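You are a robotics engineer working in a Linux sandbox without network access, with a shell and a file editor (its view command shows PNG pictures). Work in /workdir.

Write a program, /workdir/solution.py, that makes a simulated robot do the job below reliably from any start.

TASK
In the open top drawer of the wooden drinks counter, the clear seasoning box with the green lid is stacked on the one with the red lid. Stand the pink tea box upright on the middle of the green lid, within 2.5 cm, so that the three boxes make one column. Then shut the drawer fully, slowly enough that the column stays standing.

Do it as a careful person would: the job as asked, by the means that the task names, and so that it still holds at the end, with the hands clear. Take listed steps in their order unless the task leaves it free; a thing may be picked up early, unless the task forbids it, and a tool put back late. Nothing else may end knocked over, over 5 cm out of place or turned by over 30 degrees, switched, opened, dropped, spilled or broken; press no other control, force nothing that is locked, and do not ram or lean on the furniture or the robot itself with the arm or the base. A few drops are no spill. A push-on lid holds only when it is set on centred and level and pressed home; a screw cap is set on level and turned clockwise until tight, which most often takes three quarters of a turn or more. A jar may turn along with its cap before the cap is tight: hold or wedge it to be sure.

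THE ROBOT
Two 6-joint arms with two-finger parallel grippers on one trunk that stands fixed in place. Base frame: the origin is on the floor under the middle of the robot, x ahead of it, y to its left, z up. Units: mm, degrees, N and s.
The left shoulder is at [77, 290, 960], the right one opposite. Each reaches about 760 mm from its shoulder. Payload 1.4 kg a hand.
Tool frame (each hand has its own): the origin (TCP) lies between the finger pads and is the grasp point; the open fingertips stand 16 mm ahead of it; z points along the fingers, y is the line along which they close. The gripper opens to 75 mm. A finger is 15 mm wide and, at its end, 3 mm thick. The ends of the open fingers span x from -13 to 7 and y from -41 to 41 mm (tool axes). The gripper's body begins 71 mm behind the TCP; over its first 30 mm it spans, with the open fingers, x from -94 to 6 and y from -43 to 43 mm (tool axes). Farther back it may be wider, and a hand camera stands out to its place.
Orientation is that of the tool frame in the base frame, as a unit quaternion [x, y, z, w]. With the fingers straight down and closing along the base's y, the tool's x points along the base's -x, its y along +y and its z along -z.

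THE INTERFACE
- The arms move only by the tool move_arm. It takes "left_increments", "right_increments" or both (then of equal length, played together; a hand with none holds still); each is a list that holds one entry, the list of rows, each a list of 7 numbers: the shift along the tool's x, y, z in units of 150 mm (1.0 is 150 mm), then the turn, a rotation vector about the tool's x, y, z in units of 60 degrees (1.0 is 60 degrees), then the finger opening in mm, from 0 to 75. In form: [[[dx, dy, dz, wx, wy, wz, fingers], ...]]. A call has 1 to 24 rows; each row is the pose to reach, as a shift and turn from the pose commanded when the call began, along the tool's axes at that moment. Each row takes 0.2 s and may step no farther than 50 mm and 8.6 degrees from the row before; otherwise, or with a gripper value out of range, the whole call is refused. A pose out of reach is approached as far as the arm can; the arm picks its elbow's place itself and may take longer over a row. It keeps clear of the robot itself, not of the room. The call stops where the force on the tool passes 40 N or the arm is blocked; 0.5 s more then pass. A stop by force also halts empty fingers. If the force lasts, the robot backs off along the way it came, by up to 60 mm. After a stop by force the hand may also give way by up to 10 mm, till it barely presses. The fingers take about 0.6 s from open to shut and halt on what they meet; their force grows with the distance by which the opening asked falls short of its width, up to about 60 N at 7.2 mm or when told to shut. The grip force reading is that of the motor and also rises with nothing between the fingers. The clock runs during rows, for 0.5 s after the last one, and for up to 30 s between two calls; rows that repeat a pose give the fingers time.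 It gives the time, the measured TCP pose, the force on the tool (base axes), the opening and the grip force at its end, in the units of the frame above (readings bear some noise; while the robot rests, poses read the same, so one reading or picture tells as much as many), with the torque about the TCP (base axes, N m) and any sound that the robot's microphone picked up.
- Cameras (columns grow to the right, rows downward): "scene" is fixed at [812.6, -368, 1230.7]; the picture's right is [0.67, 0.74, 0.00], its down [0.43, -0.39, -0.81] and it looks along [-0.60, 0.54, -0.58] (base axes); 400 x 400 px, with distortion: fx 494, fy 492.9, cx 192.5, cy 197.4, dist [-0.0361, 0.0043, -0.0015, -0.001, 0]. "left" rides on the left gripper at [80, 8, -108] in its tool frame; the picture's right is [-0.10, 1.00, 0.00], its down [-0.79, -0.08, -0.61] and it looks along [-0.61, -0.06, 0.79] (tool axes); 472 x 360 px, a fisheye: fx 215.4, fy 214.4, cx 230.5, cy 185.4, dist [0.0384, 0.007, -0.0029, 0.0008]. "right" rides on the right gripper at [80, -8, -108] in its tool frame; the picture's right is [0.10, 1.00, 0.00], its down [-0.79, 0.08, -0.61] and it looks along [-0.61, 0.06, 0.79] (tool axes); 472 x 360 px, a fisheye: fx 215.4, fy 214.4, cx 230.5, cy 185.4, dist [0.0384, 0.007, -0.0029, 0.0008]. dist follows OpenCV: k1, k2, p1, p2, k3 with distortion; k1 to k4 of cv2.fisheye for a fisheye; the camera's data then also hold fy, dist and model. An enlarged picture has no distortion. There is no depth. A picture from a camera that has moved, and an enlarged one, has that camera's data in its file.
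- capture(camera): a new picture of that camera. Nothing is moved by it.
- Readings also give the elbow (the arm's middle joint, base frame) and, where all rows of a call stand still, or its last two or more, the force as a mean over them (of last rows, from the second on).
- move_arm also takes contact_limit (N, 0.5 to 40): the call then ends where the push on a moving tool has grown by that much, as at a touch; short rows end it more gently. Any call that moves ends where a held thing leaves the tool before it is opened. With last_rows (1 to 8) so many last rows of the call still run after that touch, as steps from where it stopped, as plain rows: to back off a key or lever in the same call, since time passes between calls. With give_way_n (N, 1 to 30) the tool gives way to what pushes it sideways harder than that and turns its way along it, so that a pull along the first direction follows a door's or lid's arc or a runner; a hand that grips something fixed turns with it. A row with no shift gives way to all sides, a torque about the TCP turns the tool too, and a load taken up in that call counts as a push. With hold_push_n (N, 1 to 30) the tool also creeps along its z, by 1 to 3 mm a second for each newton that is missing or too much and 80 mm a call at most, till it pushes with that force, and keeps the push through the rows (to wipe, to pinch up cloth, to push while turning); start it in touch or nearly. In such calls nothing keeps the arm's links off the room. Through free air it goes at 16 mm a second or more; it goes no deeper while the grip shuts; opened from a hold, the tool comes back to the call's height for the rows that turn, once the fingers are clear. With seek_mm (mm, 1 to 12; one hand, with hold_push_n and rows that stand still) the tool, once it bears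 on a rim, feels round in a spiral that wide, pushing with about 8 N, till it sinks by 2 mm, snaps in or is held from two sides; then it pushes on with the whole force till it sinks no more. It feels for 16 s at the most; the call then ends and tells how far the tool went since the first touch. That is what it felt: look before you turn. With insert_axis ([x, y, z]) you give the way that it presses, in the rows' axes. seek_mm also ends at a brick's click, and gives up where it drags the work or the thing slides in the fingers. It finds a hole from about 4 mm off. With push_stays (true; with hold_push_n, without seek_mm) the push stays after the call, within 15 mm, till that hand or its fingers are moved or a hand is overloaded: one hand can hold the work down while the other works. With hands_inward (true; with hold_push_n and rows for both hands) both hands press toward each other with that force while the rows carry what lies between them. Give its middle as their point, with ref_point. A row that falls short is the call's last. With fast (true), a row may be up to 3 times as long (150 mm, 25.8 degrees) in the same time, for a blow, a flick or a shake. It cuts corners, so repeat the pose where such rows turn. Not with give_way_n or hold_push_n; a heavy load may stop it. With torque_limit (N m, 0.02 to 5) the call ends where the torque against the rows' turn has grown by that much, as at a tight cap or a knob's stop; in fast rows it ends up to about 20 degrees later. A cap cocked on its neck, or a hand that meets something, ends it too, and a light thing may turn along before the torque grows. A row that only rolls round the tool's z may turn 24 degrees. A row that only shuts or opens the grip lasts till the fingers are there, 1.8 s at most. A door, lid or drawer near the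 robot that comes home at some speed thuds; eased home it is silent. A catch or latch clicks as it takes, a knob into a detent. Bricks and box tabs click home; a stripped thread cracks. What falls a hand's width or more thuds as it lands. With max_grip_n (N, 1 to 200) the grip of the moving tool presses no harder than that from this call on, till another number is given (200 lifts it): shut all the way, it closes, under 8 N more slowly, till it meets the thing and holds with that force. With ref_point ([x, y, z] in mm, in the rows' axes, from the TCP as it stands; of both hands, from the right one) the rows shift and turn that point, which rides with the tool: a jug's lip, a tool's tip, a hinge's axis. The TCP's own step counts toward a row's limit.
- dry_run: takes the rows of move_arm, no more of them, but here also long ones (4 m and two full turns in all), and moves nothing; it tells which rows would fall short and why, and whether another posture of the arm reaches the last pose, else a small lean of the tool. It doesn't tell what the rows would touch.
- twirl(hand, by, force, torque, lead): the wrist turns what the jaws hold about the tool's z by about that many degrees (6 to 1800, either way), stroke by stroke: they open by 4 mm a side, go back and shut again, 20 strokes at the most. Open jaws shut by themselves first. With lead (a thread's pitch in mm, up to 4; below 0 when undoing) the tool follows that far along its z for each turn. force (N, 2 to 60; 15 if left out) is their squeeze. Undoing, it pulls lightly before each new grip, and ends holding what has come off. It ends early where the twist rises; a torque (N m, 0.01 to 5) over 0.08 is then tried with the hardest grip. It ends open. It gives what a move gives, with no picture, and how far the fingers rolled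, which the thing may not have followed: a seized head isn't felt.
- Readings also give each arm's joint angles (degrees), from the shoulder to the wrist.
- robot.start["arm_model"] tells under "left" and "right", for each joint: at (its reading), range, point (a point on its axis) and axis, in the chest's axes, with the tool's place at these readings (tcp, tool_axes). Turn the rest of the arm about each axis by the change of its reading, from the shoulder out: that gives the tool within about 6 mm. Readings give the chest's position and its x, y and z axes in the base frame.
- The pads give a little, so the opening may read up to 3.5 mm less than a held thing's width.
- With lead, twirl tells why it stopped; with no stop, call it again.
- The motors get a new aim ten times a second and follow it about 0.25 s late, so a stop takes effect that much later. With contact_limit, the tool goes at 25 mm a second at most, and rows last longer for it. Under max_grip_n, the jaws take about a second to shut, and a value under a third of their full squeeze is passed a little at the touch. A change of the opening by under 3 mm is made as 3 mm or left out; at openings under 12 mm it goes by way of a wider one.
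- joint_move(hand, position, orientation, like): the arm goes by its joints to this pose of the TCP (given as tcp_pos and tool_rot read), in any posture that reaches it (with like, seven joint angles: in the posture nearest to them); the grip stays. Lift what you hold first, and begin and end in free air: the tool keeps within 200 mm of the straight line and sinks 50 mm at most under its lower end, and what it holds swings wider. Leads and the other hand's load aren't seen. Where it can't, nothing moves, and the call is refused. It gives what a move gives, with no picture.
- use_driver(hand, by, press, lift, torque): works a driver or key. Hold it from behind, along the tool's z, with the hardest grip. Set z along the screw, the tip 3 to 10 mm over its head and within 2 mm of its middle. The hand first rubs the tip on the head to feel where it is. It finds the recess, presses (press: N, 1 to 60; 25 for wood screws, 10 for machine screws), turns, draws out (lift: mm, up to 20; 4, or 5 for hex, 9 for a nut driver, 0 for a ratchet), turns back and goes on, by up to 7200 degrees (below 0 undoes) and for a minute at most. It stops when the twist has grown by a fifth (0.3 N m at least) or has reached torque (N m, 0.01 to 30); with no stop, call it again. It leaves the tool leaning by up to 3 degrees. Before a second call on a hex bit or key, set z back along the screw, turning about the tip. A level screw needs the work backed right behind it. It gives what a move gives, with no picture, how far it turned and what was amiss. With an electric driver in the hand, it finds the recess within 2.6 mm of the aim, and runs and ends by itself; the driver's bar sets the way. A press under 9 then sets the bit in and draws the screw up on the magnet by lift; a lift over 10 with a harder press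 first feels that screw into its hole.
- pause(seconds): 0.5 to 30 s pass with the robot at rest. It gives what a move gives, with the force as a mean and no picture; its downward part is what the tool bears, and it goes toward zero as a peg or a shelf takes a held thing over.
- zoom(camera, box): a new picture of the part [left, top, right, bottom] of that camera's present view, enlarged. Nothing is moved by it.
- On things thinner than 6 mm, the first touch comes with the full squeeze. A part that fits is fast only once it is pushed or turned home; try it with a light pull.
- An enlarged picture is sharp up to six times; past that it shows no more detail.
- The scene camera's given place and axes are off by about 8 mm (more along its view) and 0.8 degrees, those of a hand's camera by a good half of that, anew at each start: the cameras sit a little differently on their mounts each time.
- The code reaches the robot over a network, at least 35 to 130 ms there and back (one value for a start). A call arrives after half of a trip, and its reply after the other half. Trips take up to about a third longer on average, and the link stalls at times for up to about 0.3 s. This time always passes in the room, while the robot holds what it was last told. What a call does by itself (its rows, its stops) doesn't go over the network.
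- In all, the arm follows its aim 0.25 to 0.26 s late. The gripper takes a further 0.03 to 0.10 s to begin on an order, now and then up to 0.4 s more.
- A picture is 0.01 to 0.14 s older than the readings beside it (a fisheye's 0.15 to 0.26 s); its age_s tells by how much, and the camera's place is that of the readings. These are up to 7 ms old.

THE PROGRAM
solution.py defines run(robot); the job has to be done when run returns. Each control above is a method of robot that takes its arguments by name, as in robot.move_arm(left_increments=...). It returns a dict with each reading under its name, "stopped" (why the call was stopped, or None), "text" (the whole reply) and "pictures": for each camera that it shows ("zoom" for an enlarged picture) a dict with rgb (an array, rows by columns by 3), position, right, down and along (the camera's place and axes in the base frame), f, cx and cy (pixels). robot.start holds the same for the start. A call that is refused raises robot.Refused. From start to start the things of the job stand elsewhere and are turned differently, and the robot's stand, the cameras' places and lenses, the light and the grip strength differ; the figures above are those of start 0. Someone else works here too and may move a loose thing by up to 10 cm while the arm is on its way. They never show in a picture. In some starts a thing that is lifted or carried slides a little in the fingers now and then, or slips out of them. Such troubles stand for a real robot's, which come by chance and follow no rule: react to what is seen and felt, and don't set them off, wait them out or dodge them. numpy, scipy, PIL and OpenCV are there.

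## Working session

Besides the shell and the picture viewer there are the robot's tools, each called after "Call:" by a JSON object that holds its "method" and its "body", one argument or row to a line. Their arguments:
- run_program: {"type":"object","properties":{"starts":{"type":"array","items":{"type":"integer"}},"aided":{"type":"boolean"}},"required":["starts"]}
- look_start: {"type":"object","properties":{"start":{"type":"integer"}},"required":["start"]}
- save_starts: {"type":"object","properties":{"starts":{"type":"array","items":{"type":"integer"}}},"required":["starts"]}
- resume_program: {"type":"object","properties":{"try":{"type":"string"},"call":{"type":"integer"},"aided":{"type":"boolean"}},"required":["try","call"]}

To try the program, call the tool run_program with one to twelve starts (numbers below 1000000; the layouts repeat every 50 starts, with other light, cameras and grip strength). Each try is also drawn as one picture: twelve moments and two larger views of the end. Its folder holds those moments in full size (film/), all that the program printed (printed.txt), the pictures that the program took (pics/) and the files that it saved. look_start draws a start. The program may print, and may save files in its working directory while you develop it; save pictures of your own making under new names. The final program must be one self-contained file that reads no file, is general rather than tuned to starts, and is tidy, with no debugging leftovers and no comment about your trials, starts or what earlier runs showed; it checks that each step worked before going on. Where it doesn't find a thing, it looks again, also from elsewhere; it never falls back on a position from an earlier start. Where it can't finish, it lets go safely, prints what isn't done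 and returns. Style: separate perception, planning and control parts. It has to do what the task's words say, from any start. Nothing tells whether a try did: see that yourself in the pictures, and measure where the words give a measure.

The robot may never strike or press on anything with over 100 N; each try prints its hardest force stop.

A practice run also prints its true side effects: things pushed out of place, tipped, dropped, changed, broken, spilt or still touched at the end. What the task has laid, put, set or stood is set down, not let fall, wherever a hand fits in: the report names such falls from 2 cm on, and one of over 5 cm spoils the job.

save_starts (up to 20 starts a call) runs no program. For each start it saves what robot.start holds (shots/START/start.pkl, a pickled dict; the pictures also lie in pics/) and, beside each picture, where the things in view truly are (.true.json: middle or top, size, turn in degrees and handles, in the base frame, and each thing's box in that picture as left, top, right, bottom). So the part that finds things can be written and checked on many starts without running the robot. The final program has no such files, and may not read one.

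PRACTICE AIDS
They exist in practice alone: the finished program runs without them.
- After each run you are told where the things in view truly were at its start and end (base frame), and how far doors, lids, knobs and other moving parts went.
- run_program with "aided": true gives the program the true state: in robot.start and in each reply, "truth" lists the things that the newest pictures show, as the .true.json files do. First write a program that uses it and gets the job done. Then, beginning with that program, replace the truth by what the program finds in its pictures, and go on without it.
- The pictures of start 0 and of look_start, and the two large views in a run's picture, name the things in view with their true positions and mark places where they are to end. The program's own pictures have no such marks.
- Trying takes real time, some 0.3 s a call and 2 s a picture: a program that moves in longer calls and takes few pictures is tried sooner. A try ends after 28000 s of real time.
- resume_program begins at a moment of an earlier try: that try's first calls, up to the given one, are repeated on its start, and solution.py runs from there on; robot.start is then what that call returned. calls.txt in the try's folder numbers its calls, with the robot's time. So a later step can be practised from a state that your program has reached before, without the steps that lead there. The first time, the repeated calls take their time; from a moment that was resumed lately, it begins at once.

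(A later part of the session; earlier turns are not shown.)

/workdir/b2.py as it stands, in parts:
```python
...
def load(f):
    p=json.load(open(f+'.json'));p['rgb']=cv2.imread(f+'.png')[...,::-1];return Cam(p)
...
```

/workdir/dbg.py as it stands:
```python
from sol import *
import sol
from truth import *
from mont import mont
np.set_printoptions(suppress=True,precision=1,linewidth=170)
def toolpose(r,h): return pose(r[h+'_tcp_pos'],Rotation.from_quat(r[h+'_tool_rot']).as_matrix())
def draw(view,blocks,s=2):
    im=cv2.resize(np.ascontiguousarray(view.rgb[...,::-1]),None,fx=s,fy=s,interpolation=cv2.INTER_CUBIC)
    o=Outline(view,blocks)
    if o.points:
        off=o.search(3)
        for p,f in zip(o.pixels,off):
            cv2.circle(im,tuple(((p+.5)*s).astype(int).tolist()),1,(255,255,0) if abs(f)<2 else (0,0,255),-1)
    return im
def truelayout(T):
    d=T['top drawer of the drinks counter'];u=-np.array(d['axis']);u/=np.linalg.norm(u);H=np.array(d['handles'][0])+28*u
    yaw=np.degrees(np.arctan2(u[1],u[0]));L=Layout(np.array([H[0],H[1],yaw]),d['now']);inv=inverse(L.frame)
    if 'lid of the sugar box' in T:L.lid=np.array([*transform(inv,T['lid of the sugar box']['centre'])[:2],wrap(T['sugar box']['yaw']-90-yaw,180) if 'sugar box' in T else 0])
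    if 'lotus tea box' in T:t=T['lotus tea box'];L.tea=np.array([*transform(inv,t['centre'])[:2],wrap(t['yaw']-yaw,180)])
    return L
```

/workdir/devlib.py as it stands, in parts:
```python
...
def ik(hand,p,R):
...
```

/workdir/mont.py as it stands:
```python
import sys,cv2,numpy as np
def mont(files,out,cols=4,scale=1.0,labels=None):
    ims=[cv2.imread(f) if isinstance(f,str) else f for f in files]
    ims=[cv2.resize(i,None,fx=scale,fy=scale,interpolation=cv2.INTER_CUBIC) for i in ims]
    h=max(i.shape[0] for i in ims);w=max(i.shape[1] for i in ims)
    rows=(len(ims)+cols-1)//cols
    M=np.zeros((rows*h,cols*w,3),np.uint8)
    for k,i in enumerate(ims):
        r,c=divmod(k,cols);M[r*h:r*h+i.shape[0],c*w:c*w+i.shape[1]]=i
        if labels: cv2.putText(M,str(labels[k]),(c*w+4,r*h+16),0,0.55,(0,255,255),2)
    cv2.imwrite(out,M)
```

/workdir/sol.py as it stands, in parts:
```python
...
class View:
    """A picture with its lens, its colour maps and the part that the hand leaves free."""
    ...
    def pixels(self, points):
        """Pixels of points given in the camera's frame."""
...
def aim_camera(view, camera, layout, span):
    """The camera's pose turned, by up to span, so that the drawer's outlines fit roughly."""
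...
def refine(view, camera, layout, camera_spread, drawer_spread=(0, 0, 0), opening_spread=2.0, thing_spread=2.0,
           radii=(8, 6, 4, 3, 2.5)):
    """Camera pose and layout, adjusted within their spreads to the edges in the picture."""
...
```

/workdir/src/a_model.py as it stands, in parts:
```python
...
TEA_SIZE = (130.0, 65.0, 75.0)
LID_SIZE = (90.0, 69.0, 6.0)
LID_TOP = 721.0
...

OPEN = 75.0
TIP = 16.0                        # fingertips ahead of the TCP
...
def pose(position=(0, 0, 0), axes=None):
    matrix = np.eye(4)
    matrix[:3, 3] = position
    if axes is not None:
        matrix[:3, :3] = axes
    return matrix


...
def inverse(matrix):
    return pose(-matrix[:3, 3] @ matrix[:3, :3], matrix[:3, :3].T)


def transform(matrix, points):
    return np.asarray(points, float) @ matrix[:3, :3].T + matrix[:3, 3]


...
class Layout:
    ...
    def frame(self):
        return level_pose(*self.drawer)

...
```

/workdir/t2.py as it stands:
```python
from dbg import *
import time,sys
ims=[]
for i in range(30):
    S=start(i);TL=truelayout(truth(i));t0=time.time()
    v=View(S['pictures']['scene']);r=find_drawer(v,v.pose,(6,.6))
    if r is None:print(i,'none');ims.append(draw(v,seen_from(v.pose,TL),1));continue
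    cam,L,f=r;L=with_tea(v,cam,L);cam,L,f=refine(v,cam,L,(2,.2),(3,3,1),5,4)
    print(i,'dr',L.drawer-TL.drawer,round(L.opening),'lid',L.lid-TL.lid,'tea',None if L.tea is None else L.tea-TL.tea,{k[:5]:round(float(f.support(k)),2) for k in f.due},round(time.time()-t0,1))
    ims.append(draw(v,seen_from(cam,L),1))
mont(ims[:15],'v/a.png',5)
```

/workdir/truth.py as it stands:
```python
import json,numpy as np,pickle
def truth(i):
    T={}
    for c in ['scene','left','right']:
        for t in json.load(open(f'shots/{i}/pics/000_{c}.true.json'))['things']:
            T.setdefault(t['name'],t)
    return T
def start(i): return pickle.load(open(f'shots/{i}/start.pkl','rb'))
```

```bash
cd /workdir && python - <<'E'
import re
s=open('src/a_model.py').read()
a=s.index('LID_SIZE =');b=s.index('OPEN = 75.0')
s=s[:a]+'''LID_SIZE = (93.0, 70.5, 3.0)
LID_TOP = 714.5
FLOOR = 574.0                     # of the drawer
PANEL_THICK, PANEL_HALF, PANEL_FOOT, PANEL_TOP = 13.5, 181.0, 563.0, 791.0
INNER_HALF, WALL_THICK, WALL_TOP, DRAWER_DEPTH = 169.3, 5.7, 773.5, 440.0
INNER_FRONT = PANEL_THICK + WALL_THICK
WORKTOP_UNDER, WORKTOP_TOP, OVERHANG = 808.0, 840.0, 20.5

'''+s[b:]
open('src/a_model.py','w').write(s)
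E
cat src/a_model.py src/b_perception.py src/c_find.py > sol.py; python t2.py; python - <<'E'
from dbg import *
for i in range(30):
    T=truth(i);L=truelayout(T);print(i,L.drawer,L.lid,L.tea, start(i)['pictures']['scene']['position'],start(i)['left_tcp_pos'],start(i)['right_tcp_pos'])
print(truth(0)['top drawer of the drinks counter']);print(truth(0)['lotus tea box'])
E
```

```text
0 dr [-12.5   6.6  -0.3] 299 lid [2.  1.  0.3] tea [-0.4  0.8  1.3] {'panel': 1.0, 'left ': 0.8, 'right': 0.98, 'workt': 0.35, 'lid': 1.0, 'tea': 1.0} 1.6
1 dr [-0.  -2.  -0.6] 300 lid [ 2.  -0.3  0.3] tea [ 2.   0.9 -0.3] {'panel': 1.0, 'left ': 0.86, 'right': 0.92, 'workt': 0.22, 'lid': 1.0, 'tea': 0.98} 1.8
2 dr [12.4 -6.7  1.4] 304 lid [ 4.4  0.3 -0.6] tea [ 6.7  0.8 -0.6] {'panel': 0.85, 'left ': 0.87, 'right': 0.96, 'workt': 0.38, 'lid': 1.0, 'tea': 0.99} 1.4
3 dr [-0.4  6.7 -0.3] 300 lid [2.6 0.4 0.1] tea [3.  1.7 0.7] {'panel': 0.94, 'left ': 0.94, 'right': 0.91, 'workt': 0.27, 'lid': 1.0, 'tea': 0.98} 1.8
4 dr [-12.2  -3.1  -0.2] 298 lid [ 2.  -0.3  0.2] tea [ 1.6  0.1 -1.4] {'panel': 0.92, 'left ': 0.78, 'right': 0.99, 'workt': 0.44, 'lid': 1.0, 'tea': 0.86} 1.7
5 dr [-3.1 -7.7  0.2] 300 lid [ 1.6  0.3 -0.4] tea [ 0.9  0.7 -1. ] {'panel': 0.85, 'left ': 0.78, 'right': 0.89, 'workt': 0.35, 'lid': 0.98, 'tea': 0.99} 1.7
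6 dr [ 7.8 -4.1 -0.2] 302 lid [ 2.5 -0.5  0.4] tea [ 2.2  1.5 -2.2] {'panel': 0.89, 'left ': 0.96, 'right': 0.93, 'workt': 0.38, 'lid': 1.0, 'tea': 1.0} 1.7
7 dr [-3.6 -9.  -0.1] 299 lid [1.2 0.5 0.2] tea [ 2.   3.7 -0.1] {'panel': 0.88, 'left ': 0.77, 'right': 0.98, 'workt': 0.36, 'lid': 1.0, 'tea': 0.99} 1.8
8 dr [  2.4 -12.   -0.1] 301 lid [0.9 0.2 0.1] tea [ 3.2  1.8 -0. ] {'panel': 0.97, 'left ': 0.82, 'right': 0.98, 'workt': 0.29, 'lid': 1.0, 'tea': 1.0} 1.9
9 dr [ 2.6 -6.4  0.3] 302 lid [ 3.  -0.2  0.2] tea [ 1.6 -0.5 -0.2] {'panel': 0.89, 'left ': 0.26, 'right': 0.86, 'workt': 0.18, 'lid': 1.0, 'tea': 1.0} 1.9
10 dr [ 2.4 -3.8  0.8] 302 lid [ 2.3 -0.4  0.6] tea [4.4 0.6 0.1] {'panel': 0.85, 'left ': 0.59, 'right': 0.97, 'workt': 0.47, 'lid': 1.0, 'tea': 1.0} 1.8
11 dr [ 6.7 -6.  -0.2] 301 lid [2.6 0.7 0.2] tea [1.8 1.1 0.2] {'panel': 1.0, 'left ': 0.7, 'right': 0.99, 'workt': 0.35, 'lid': 1.0, 'tea': 1.0} 1.8
12 dr [ 5.5 12.8 -0.8] 302 lid [2.9 0.2 0. ] tea [3.6 0.6 0.7] {'panel': 0.59, 'left ': 0.75, 'right': 0.81, 'workt': 0.31, 'lid': 1.0, 'tea': 1.0} 1.7
13 dr [-12.8   2.1   0.3] 301 lid [ 1.6 -1.  -1.3] tea [2.2 2.6 3.5] {'panel': 1.0, 'left ': 0.65, 'right': 0.98, 'workt': 0.61, 'lid': 1.0, 'tea': 1.0} 1.7
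14 dr [19.  -0.3 -0.4] 304 lid [4.4 0.3 0.1] tea [ 9.5  1.1 -5. ] {'panel': 0.87, 'left ': 0.94, 'right': 0.75, 'workt': 0.5, 'lid': 1.0, 'tea': 0.85} 1.8
15 dr [ 28.8 -28.   -0.4] 306 lid [ 2.8 47.4  0.1] tea [ 4.5 52.1 -0.4] {'panel': 0.66, 'left ': 0.05, 'right': 0.61, 'workt': 0.56, 'lid': 1.0, 'tea': 0.89} 1.8
16 dr [-6.4 11.   0.9] 300 lid [ 2.6  0.2 -0.1] tea [-0.9  2.8 -4.8] {'panel': 0.81, 'left ': 0.66, 'right': 0.74, 'workt': 0.23, 'lid': 0.98, 'tea': 0.85} 1.8
17 dr [-4.1 -8.4  0. ] 302 lid [ 2.6 -0.2 -0.3] tea [ 7.   0.  -0.2] {'panel': 0.79, 'left ': 0.81, 'right': 0.84, 'workt': 0.3, 'lid': 1.0, 'tea': 0.81} 1.6
18 dr [ 29.7 -47.8   0.4] 326 lid [-0.2 57.8  0.3] tea [-3.8 56.6  0. ] {'panel': 0.65, 'left ': 0.13, 'right': 0.46, 'workt': 0.1, 'lid': 1.0, 'tea': 0.98} 1.8
19 none
20 dr [-7.8 -0.8  0.1] 299 lid [ 2.1  0.2 -0.2] tea [1.  0.8 1. ] {'panel': 0.89, 'left ': 0.51, 'right': 0.81, 'workt': 0.18, 'lid': 1.0, 'tea': 0.74} 1.9
21 dr [-10.2   1.5  -0.6] 298 lid [1.2 1.3 0.1] tea [ 0.6  1.2 -0.8] {'panel': 0.94, 'left ': 0.83, 'right': 0.94, 'workt': 0.36, 'lid': 1.0, 'tea': 0.99} 1.9
22 dr [ -1.3 -16.8  -0.6] 306 lid [ 2.9 -1.1 -1.3] tea [ 5.3 -2.1 -0.2] {'panel': 0.98, 'left ': 0.83, 'right': 0.94, 'workt': 0.37, 'lid': 0.98, 'tea': 0.99} 1.4
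23 dr [-6.1 -0.6 -0.8] 300 lid [2.7 0.  0.2] tea [ 0.5 -0.9 -1.5] {'panel': 1.0, 'left ': 0.84, 'right': 1.0, 'workt': 0.43, 'lid': 1.0, 'tea': 1.0} 1.7
24 dr [-5.7  3.   0.4] 300 lid [1.8 0.  0.1] tea [ 2.5  1.6 -0.5] {'panel': 0.93, 'left ': 0.88, 'right': 0.92, 'workt': 0.46, 'lid': 1.0, 'tea': 0.99} 1.9
25 dr [  8.3 -58.8  -0.9] 304 lid [ 3.2 82.9  1.5] tea [-6.1 17.2 16.6] {'panel': 0.4, 'left ': 0.27, 'right': 0.0, 'workt': 0.48, 'lid': 0.65, 'tea': 0.39} 1.5
26 dr [-1.1 -4.   0.6] 270 lid [ 0.9  0.1 -0.1] tea [ 0.7 -1.3  0.6] {'panel': 0.67, 'left ': 0.48, 'right': 0.97, 'workt': 0.16, 'lid': 1.0, 'tea': 0.99} 1.9
27 dr [ 30.2 -33.9  -0.5] 309 lid [ 2.8 46.2  0.1] tea [ 33.6  15.3 -91.9] {'panel': 0.61, 'left ': 0.19, 'right': 0.6, 'workt': 0.33, 'lid': 1.0, 'tea': 0.77} 1.9
28 dr [-13.6 -10.6   0.5] 299 lid [0.5 0.8 0.4] tea [1.1 2.1 0.5] {'panel': 0.99, 'left ': 0.88, 'right': 0.96, 'workt': 0.49, 'lid': 1.0, 'tea': 0.86} 1.9
29 dr [ 2.3 -8.1  0.4] 300 lid [1.2 0.  0.1] tea [ 1.3  1.2 -0.3] {'panel': 0.92, 'left ': 0.89, 'right': 1.0, 'workt': 0.46, 'lid': 1.0, 'tea': 1.0} 1.8
0 [ 380.8 -107.2   45. ] [130.4 -75.    0. ] [211.  127.3   0. ] [ 812.6 -368.  1230.7] [307.1, 132.6, 969.6] [349.3, -182.6, 964.4]
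1 [380.8 -37.2  45. ] [131.1 -74.2   0. ] [158.   71.4   0. ] [ 769.8 -217.9 1356.6] [389.2, 192.6, 915.4] [264.9, -62.9, 1001.0]
2 [ 380.8 -107.2   45. ] [130.4 -75.    0. ] [103.5 135.8   0. ] [ 804.  -242.4 1316.3] [370.8, 135.7, 935.8] [382.7, -190.2, 911.3]
3 [ 380.8 -107.2   45. ] [130.4 -75.    0. ] [ 85.1 120.2   0. ] [ 712.3 -300.  1363.8] [372.7, 133.8, 936.6] [298.1, -150.2, 981.5]
4 [380.8 -37.2  45. ] [131.1 -74.2   0. ] [225.1 111.7   0. ] [ 836.7 -345.1 1210.1] [297.4, 150.1, 1004.5] [267.9, -49.0, 987.9]
5 [ 380.8 -107.2   45. ] [130.4 -75.    0. ] [92.2 53.7  0. ] [ 756.5 -255.8 1370.2] [305.9, 135.0, 979.4] [397.3, -236.3, 935.9]
6 [380.8 -37.2  45. ] [131.1 -74.2   0. ] [129.  125.9   0. ] [ 365.9 -492.4 1319.7] [293.0, 162.5, 990.1] [260.2, -80.6, 1004.0]
7 [344.8  -1.2  45. ] [131.8 -75.    0. ] [170.  103.2   0. ] [ 510.3 -385.3 1363.4] [286.9, 170.7, 1003.8] [271.8, -29.4, 937.2]
8 [344.8  -1.2  45. ] [131.8 -75.    0. ] [173.5 106.8   0. ] [ 605.  -334.1 1358.2] [337.6, 206.1, 901.1] [268.0, -49.8, 983.2]
9 [ 380.8 -107.2   45. ] [130.4 -75.    0. ] [218.8 132.2   0. ] [ 386.3 -559.9 1291.1] [368.5, 142.2, 940.7] [309.4, -125.3, 954.5]
10 [ 450.8 -107.2   45. ] [131.1 -75.7   0. ] [173.5  41.7   0. ] [1138.2 -609.8 1354.9] [315.6, 108.2, 931.9] [291.8, -160.1, 993.9]
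11 [ 450.8 -107.2   45. ] [131.1 -75.7   0. ] [177.1 110.3   0. ] [ 835.3 -304.6 1327.1] [370.9, 130.7, 900.5] [355.5, -172.6, 955.3]
12 [344.8 -72.2  45. ] [131.8 -75.    0. ] [177.8  70.    0. ] [ 666.5 -255.8 1396. ] [342.6, 198.0, 957.8] [365.3, -149.0, 945.6]
13 [380.8 -37.2  45. ] [131.1 -74.2   0. ] [195.4  73.5   0. ] [1058.2 -588.9 1344.5] [301.0, 147.7, 975.4] [264.1, -66.4, 967.8]
14 [ 380.8 -107.2   45. ] [130.4 -75.    0. ] [185.5 113.1   0. ] [1012.2 -596.6 1418.9] [347.6, 188.0, 965.7] [397.3, -171.0, 915.3]
15 [344.8  -1.2  45. ] [131.8 -75.    0. ] [203.2  70.    0. ] [ 534.8 -321.6 1413. ] [329.5, 214.3, 952.4] [272.6, -25.0, 919.8]
16 [ 380.8 -107.2   45. ] [130.4 -75.    0. ] [202.5 110.3   0. ] [ 340.6 -616.8 1231.1] [346.9, 190.6, 939.6] [361.9, -155.3, 950.0]
17 [393. -45.  -0.] [131. -75.   0.] [202. 126.   0.] [ 646.6 -664.6 1672.1] [312.4, 118.2, 991.4] [367.4, -139.9, 931.5]
18 [ 450.8 -107.2   45. ] [131.1 -75.7   0. ] [160.1  21.2   0. ] [ 412.9 -547.8 1311.9] [312.6, 117.6, 943.9] [364.4, -212.2, 909.0]
19 [ 380.8 -107.2   45. ] [130.4 -75.    0. ] [217.4  68.6   0. ] [ 771.  -199.2 1397.4] [316.5, 108.2, 948.2] [406.8, -212.5, 907.2]
20 [380.8 -37.2  45. ] [131.1 -74.2   0. ] [160.1  79.2   0. ] [ 434.5 -476.9 1333.7] [358.0, 171.1, 907.1] [327.9, -58.6, 938.6]
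21 [ 380.8 -107.2   45. ] [130.4 -75.    0. ] [95.  38.2  0. ] [ 729.6 -337.  1345.8] [311.7, 120.7, 965.0] [302.9, -135.5, 992.9]
22 [344.8 -72.2  45. ] [131.8 -75.    0. ] [174.2   4.2   0. ] [ 973.6 -347.9 1603.3] [371.7, 207.0, 937.2] [357.2, -166.3, 915.8]
23 [ 380.8 -107.2   45. ] [130.4 -75.    0. ] [101.4  16.3   0. ] [ 679.4 -344.6 1377.9] [324.9, 78.6, 910.7] [304.1, -135.0, 983.9]
24 [ 380.8 -107.2   45. ] [130.4 -75.    0. ] [139.6  95.5   0. ] [ 580.8 -358.1 1409.4] [295.8, 152.2, 978.1] [297.7, -151.1, 975.7]
25 [343.   5.  -0.] [131. -75.   0.] [182. 118.   0.] [ 453.1 -871.5 1390.2] [255.3, 467.4, 1002.9] [387.2, -178.1, 913.6]
26 [415.8 -72.2  45. ] [131.8 -75.    0. ] [117.   40.3   0. ] [ 646.9 -595.3 1672.1] [311.5, 121.6, 983.4] [368.9, -137.1, 917.3]
27 [415.8 -72.2  45. ] [131.8 -75.    0. ] [107.1  27.6   0. ] [ 462.6 -505.1 1326.5] [351.6, 179.3, 939.4] [371.3, -133.3, 935.3]
28 [415.8 -72.2  45. ] [131.8 -75.    0. ] [165.   61.5   0. ] [ 568.7 -435.2 1363.8] [300.9, 146.3, 977.1] [260.9, -80.3, 990.1]
29 [ 380.8 -107.2   45. ] [130.4 -75.    0. ] [194.7  87.    0. ] [ 620.  -336.6 1407.6] [309.8, 124.9, 998.5] [301.3, -142.4, 986.0]
{'name': 'top drawer of the drinks counter', 'centre': [514.0, 26.0, 647.0], 'handles': [[361.0, -127.0, 701.0]], 'moves': 'slides', 'axis': [-0.71, -0.71, 0.0], 'now': 300.0, 'shut_open': [0.0, 391.0], 'box': [92, 173, 377, 408]}
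{'name': 'lotus tea box', 'centre': [440.0, 132.0, 611.0], 'size': [130.0, 65.0, 75.0], 'yaw': -135.0, 'tilt': 0, 'foot_top_z': [574.0, 649.0], 'box': [223, 249, 303, 307]}
```

```bash
cd /workdir && cat hm.py; ls runs/*/pics | grep -i scene | tr '\n' ' '; ls runs/005_start2/film; python - <<'E'
from dbg import *
from devlib import ik
for i in range(0,30,3):
    S=start(i)
    for h in('left','right'):
        T=toolpose(S,h);q,m=ik(h,T[:3,3],T[:3,:3]);print(i,S['chest position'],q-np.array(S[h+'_joint angles'])[[0,1,3,4,5,6]])
E
```

```text
from cam import *;from mont import mont
import pickle
L=pickle.load(open('runs/004_start25/log.pkl','rb'))
# boxes in tool frame
B=[((-13,7),(-42,42),(-15,16)),((-40,7),(-50,50),(-35,-15)),((-96,7),(-60,60),(-72,-35)),((-85,0),(-45,45),(-100,-72)),((-74,-14),(-30,30),(-200,-100)),((65,95),(-25,10),(-125,-92))]
ims=[]
last=None
for t,r in L:
    if 'right_tcp_pos' in r:last=r
    if t.startswith('zoom'):
        c=Cam(r['pictures']['zoom']);p=np.array(last['right_tcp_pos']);R=Rot.from_quat(last['right_tool_rot']).as_matrix()
        s=640/c.rgb.shape[0];im=cv2.resize(((c.rgb[...,::-1]/255.)**.6*255).astype(np.uint8),None,fx=s,fy=s,interpolation=cv2.INTER_CUBIC)
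        for b in B:
            V=np.array([[x,y,z] for x in b[0] for y in b[1] for z in b[2]]);px=((c.proj(V@R.T+p)+.5)*s).astype(int)
            for i in range(8):
                for k in(1,2,4):
                    if not i&k:cv2.line(im,tuple(map(int,px[i])),tuple(map(int,px[i|k])),(0,255,255),1)
        ims.append(im)
mont([ims[i] for i in (0,1,3,4,5,6)],'v/a.png',3)
000_scene.json 000_scene.png 002_scene.json 002_scene.png 014_scene.json 014_scene.png 017_scene.json 017_scene.png 027_scene.json 027_scene.png 030_scene.json 030_scene.png 000_scene.json 000_scene.png 003_scene.json 003_scene.png 007_scene.json 007_scene.png 013_scene.json 013_scene.png 019_scene.json 019_scene.png 023_scene.json 023_scene.png 000_scene.json 000_scene.png 002_scene.json 002_scene.png 022_scene.json 022_scene.png 028_scene.json 028_scene.png 00_0s.png
01_2s.png
02_2s.png
03_8s.png
04_13s.png
05_13s.png
06_16s.png
07_16s.png
08_23s.png
09_28s.png
10_28s.png
11_30s.png
0 [-0.0, 0.1, 959.9] [ 0.   0.  -0.1 -0.   0.  -0.1]
0 [-0.0, 0.1, 959.9] [ 0.   0.  -0.   0.  -0.1  0. ]
3 [-0.1, 0.1, 959.9] [ 0.   0.  -0.   0.  -0.  -0.1]
3 [-0.1, 0.1, 959.9] [-0.   0.  -0.   0.  -0.1 -0. ]
6 [0.1, 0.0, 960.0] [ 0.   0.1 -0.  -0.   0.1 -0. ]
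6 [0.1, 0.0, 960.0] [ 0.1  0.1 -0.1  0.   0.1 -0. ]
9 [0.1, 0.0, 960.1] [ 0.   0.1 -0.  -0.   0.1  0. ]
9 [0.1, 0.0, 960.1] [-0.  -0.1  0.  -0.   0.  -0. ]
12 [-0.0, -0.0, 959.9] [ 0.  -0.   0.1 -0.1 -0.  -0.1]
12 [-0.0, -0.0, 959.9] [-0.  0.  0.  0. -0. -0.]
15 [-0.1, 0.1, 960.0] [ 0.  -0.   0.1 -0.   0.   0. ]
15 [-0.1, 0.1, 960.0] [-0.   0.   0.  -0.1 -0.1 -0.1]
18 [0.1, -0.0, 960.1] [-0.  -0.1  0.  -0.   0.  -0.1]
18 [0.1, -0.0, 960.1] [ 0.  -0.   0.  -0.   0.1  0. ]
21 [-0.0, -0.2, 960.0] [ 0.   0.1 -0.  -0.   0.1  0. ]
21 [-0.0, -0.2, 960.0] [-0.   0.  -0.  -0.  -0.  -0.1]
24 [0.2, 0.1, 959.7] [-0.   0.   0.1  0.  -0.  -0. ]
24 [0.2, 0.1, 959.7] [-0.1  0.1  0.  -0.1 -0.1 -0. ]
27 [-0.1, -0.1, 959.9] [ 0.  -0.1  0.  -0.  -0.   0. ]
27 [-0.1, -0.1, 959.9] [-0.   0.1 -0.1  0.  -0.1 -0. ]
```

```bash
cd /workdir && cat > src/a2_arm.py <<'E'


SHOULDERS = {"left": (60.0, 300.0, 960.0), "right": (60.0, -300.0, 960.0)}
JOINT_RANGES = np.array([(-148, 173), (-88, 118), (2, 175), (-88, 88), (2, 178), (-118, 118)], float)
SHOULDER_LINK, UPPER_ARM, FOREARM, FOREARM_BEND, WRIST_LINK = 20.0, 264.0, 252.2, 13.76, 74.0
WRIST = np.array((-44.0, 0.0, -166.2))        # in the tool frame
# Sections (z, least x, outer y) through the open finger; x ends at 7 and y begins at OPEN / 2.
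FINGER_SECTIONS = ((16, -8, 41), (8, -13, 42), (0, -18, 43.5), (-12, -30, 46), (-22, -42, 50), (-32, -56, 54.5),
                   (-45, -96, 61), (-58, -96, 62.5), (-72, -96, 62.5))


def solve_arm(hand, tools):
    """For tool poses in the base frame: joint margins (degrees), and balls (middles, radii) along the arm."""
    side, shoulder = (1 if hand == "left" else -1), np.array(SHOULDERS[hand])
    x, y, z, tcp = (tools[..., :3, column] for column in range(4))
    wrist = tcp + tools[..., :3, :3] @ WRIST
    swing = np.arctan2((wrist - shoulder)[..., 1], (wrist - shoulder)[..., 0])
    out = np.stack([np.cos(swing), np.sin(swing), 0 * swing], -1)
    up = np.array((0.0, 0.0, 1.0))

    def dot(a, b):
        return (a * b).sum(-1)

    def slanted(angle):
        return np.sin(angle)[..., None] * out + np.cos(angle)[..., None] * up

    pitch = np.arctan2(-dot(z, out), -z[..., 2])
    motor = slanted(pitch + np.pi / 2)
    knuckle, root = wrist + WRIST_LINK * slanted(pitch), shoulder + SHOULDER_LINK * out
    span = np.linalg.norm(knuckle - root, axis=-1)
    lift = np.arctan2(dot(knuckle - root, out), (knuckle - root)[..., 2]) - np.arccos(
        np.clip((UPPER_ARM ** 2 + span ** 2 - FOREARM ** 2) / (2 * UPPER_ARM * span), -1, 1))
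    bend = np.radians(180 + FOREARM_BEND) - np.arccos(
        np.clip((UPPER_ARM ** 2 + FOREARM ** 2 - span ** 2) / (2 * UPPER_ARM * FOREARM), -1, 1))
    joints = np.degrees(np.stack([
        -side * swing, lift, bend, pitch + np.pi - lift - bend,
        np.pi / 2 + side * np.arcsin(np.clip(dot(z, np.cross(up, out)), -1, 1)),
        side * np.arctan2(-dot(y, motor), -dot(x, motor))], -1))
    margin = np.minimum(joints - JOINT_RANGES[:, 0], JOINT_RANGES[:, 1] - joints).min(-1)
    margin = np.minimum(margin, (UPPER_ARM + FOREARM - span) / 2)
    elbow = root + UPPER_ARM * slanted(lift)
    balls = [(wrist + reach * motor, 36.0) for reach in (0, 35, 68)]
    balls += [(knuckle - 35 * slanted(pitch) + 50 * motor, 30.0)]
    balls += [(knuckle + part * (elbow - knuckle), 42.0) for part in np.linspace(0, 1, 7)]
    return margin, np.stack([middle for middle, _ in balls], -2), np.array([radius for _, radius in balls])


def hand_balls(hand, gap):
    """Middles and radii of balls that cover a hand, in its tool frame."""
    points = []
    for z, back, outer in FINGER_SECTIONS:
        for x in np.linspace(back, 7, 2 + int((7 - back) / 18)):
            points += [(x, side * (y + (gap - OPEN) / 2), z, 0) for y in (OPEN / 2, outer) for side in (-1, 1)]
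    points += itertools.product(np.linspace(-94, 6, 6), (-43, 0, 43), (-71, -101), (0,))
    points += [(WRIST[0], 0, z, 34) for z in (-110, -140, -175)]
    aside = 8 if hand == "left" else -8
    points += [(84, aside, -113, 20)] + [(x, aside, -125, 9) for x in (0, 20, 40, 60)]
    points = np.array(points, float)
    return points[:, :3], points[:, 3]
E
cat > ov.py <<'E'
from dbg import *
import pickle
ims=[]
for run,i in[('003_start0',0),('004_start25',25),('005_start2',2)]:
    L=pickle.load(open(f'runs/{run}/log.pkl','rb'))
    S=L[0][1];v=View(S['pictures']['scene']);TL=truelayout(truth(i));cam,_,f=refine(v,aim_camera(v,v.pose,TL,2),TL,(8,.8),(0,0,0),0,0)
    for t,r in L:
        if 'right_tcp_pos' in r:last=r
        for k,p in r.get('pictures',{}).items():
            if t=='start' or np.linalg.norm(np.array(p['position'])-v.pose[:3,3])>1:continue
            w=View(p);s=600/w.rgb.shape[0];im=cv2.resize(((w.rgb[...,::-1]/255.)**.6*255).astype(np.uint8),None,fx=s,fy=s,interpolation=cv2.INTER_CUBIC)
            for h in('left','right'):
                T=toolpose(last,h);m,c,rad=solve_arm(h,T);P,R=hand_balls(h,last[h+'_finger_gap'])
                c=transform(inverse(cam),np.vstack([c,transform(T,P)]));rad=np.r_[rad,R]
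                for q,px,rr in zip(c,w.pixels(c),rad):
                    if q[2]>50 and np.abs(px).max()<2000:cv2.circle(im,tuple(((px+.5)*s).astype(int).tolist()),max(1,int(rr*w.focal[0]*s/q[2])),(0,255,255),1)
            ims.append(im);print(len(ims)-1,run,t)
import sys
mont([ims[int(k)] for k in sys.argv[1:]],'v/a.png',3,labels=sys.argv[1:])
E
cat > mk.sh <<'E'
cat src/a_model.py src/a2_arm.py src/b_perception.py src/c_find.py $(ls src/[d-z]_*.py 2>/dev/null) > sol.py
E
sh mk.sh; python ov.py 1 2 3 4 5 6
```

```text
0 003_start0 cap_scene
1 003_start0 zoom_scene
2 003_start0 cap_scene
3 003_start0 cap_scene
4 003_start0 cap_scene
5 003_start0 cap_scene
6 004_start25 cap_scene
7 004_start25 zoom_scene
8 004_start25 cap_scene
9 004_start25 zoom_scene
10 004_start25 cap_scene
11 004_start25 zoom_scene
12 004_start25 cap_scene
13 004_start25 zoom_scene
14 004_start25 cap_scene
15 004_start25 zoom_scene
16 005_start2 cap_scene
17 005_start2 cap_scene
18 005_start2 cap_scene
```

View /workdir/v/a.png

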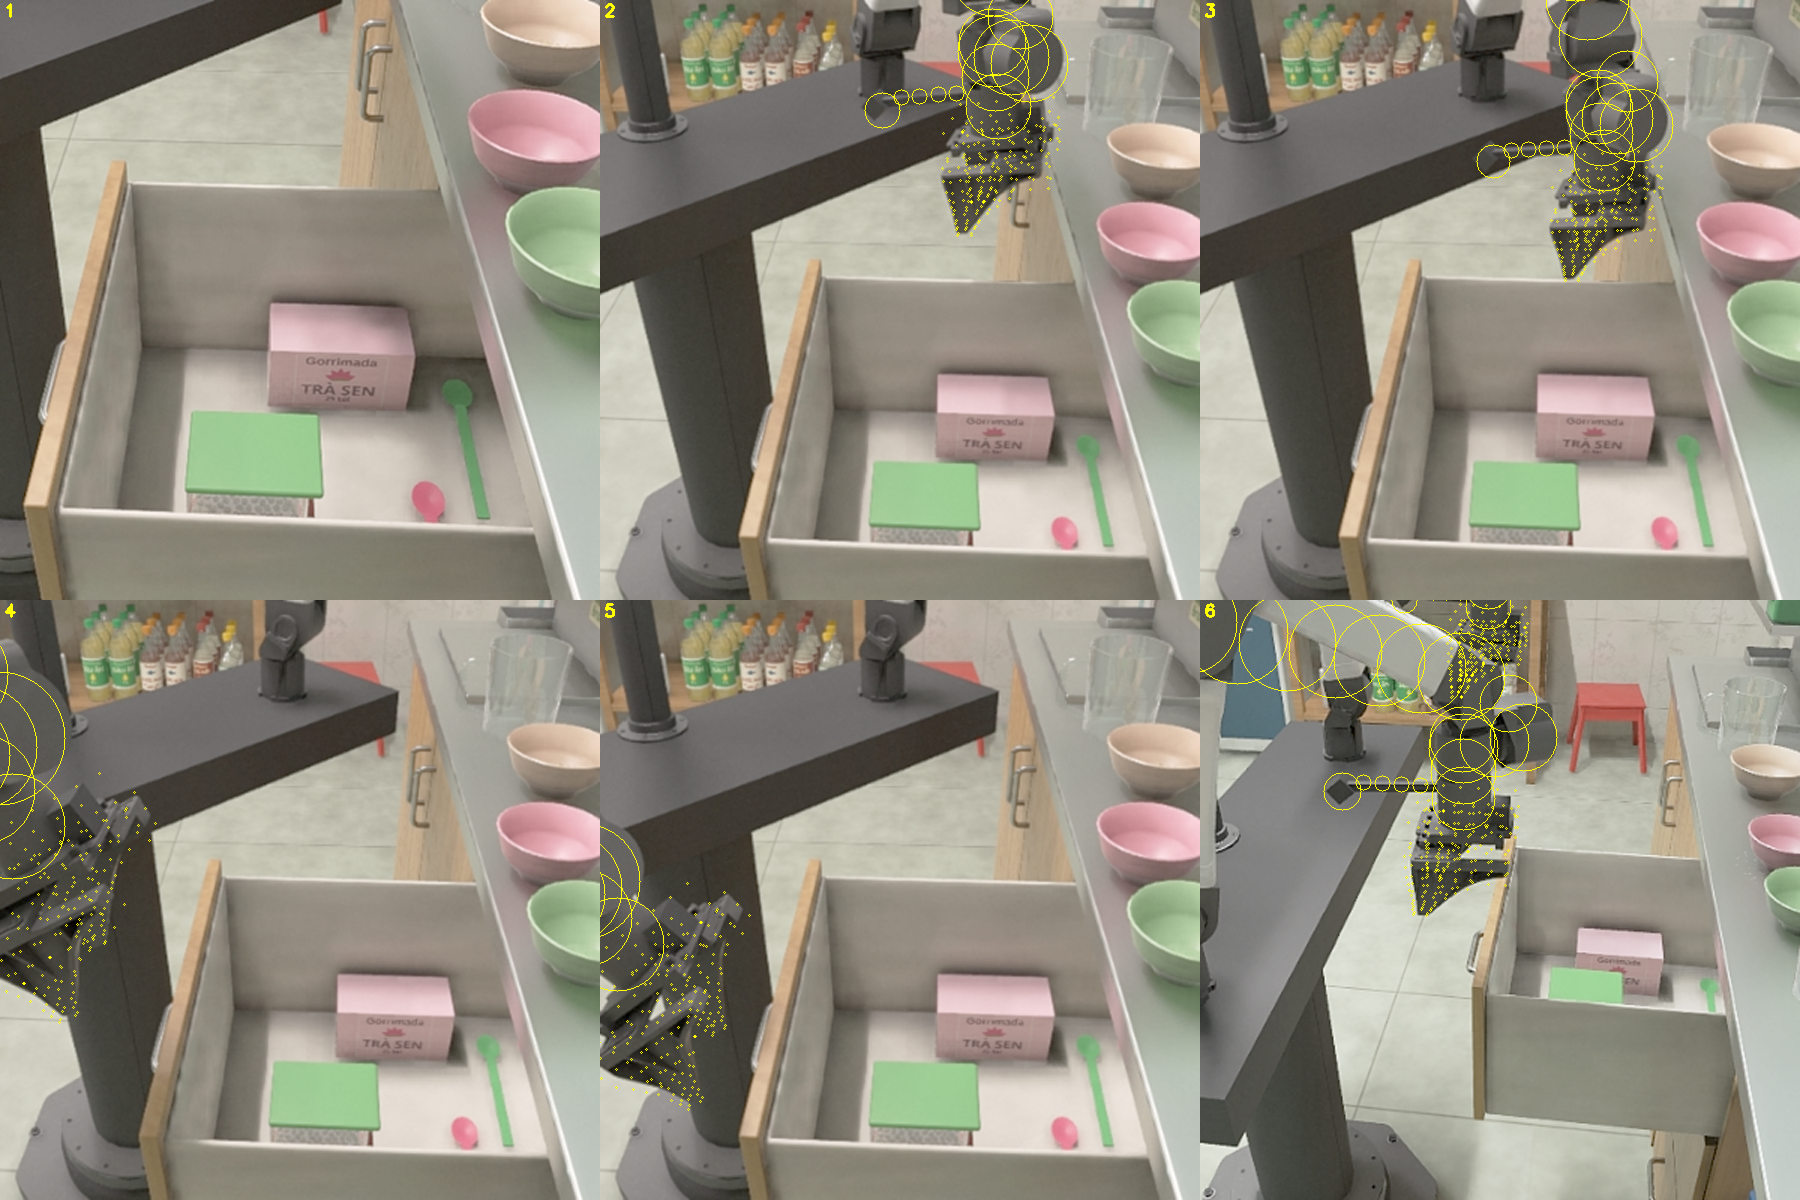

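```bash
cd /workdir && python ov.py 7 9 11 13 15 12 >/dev/null
```

```text
(no output)
```

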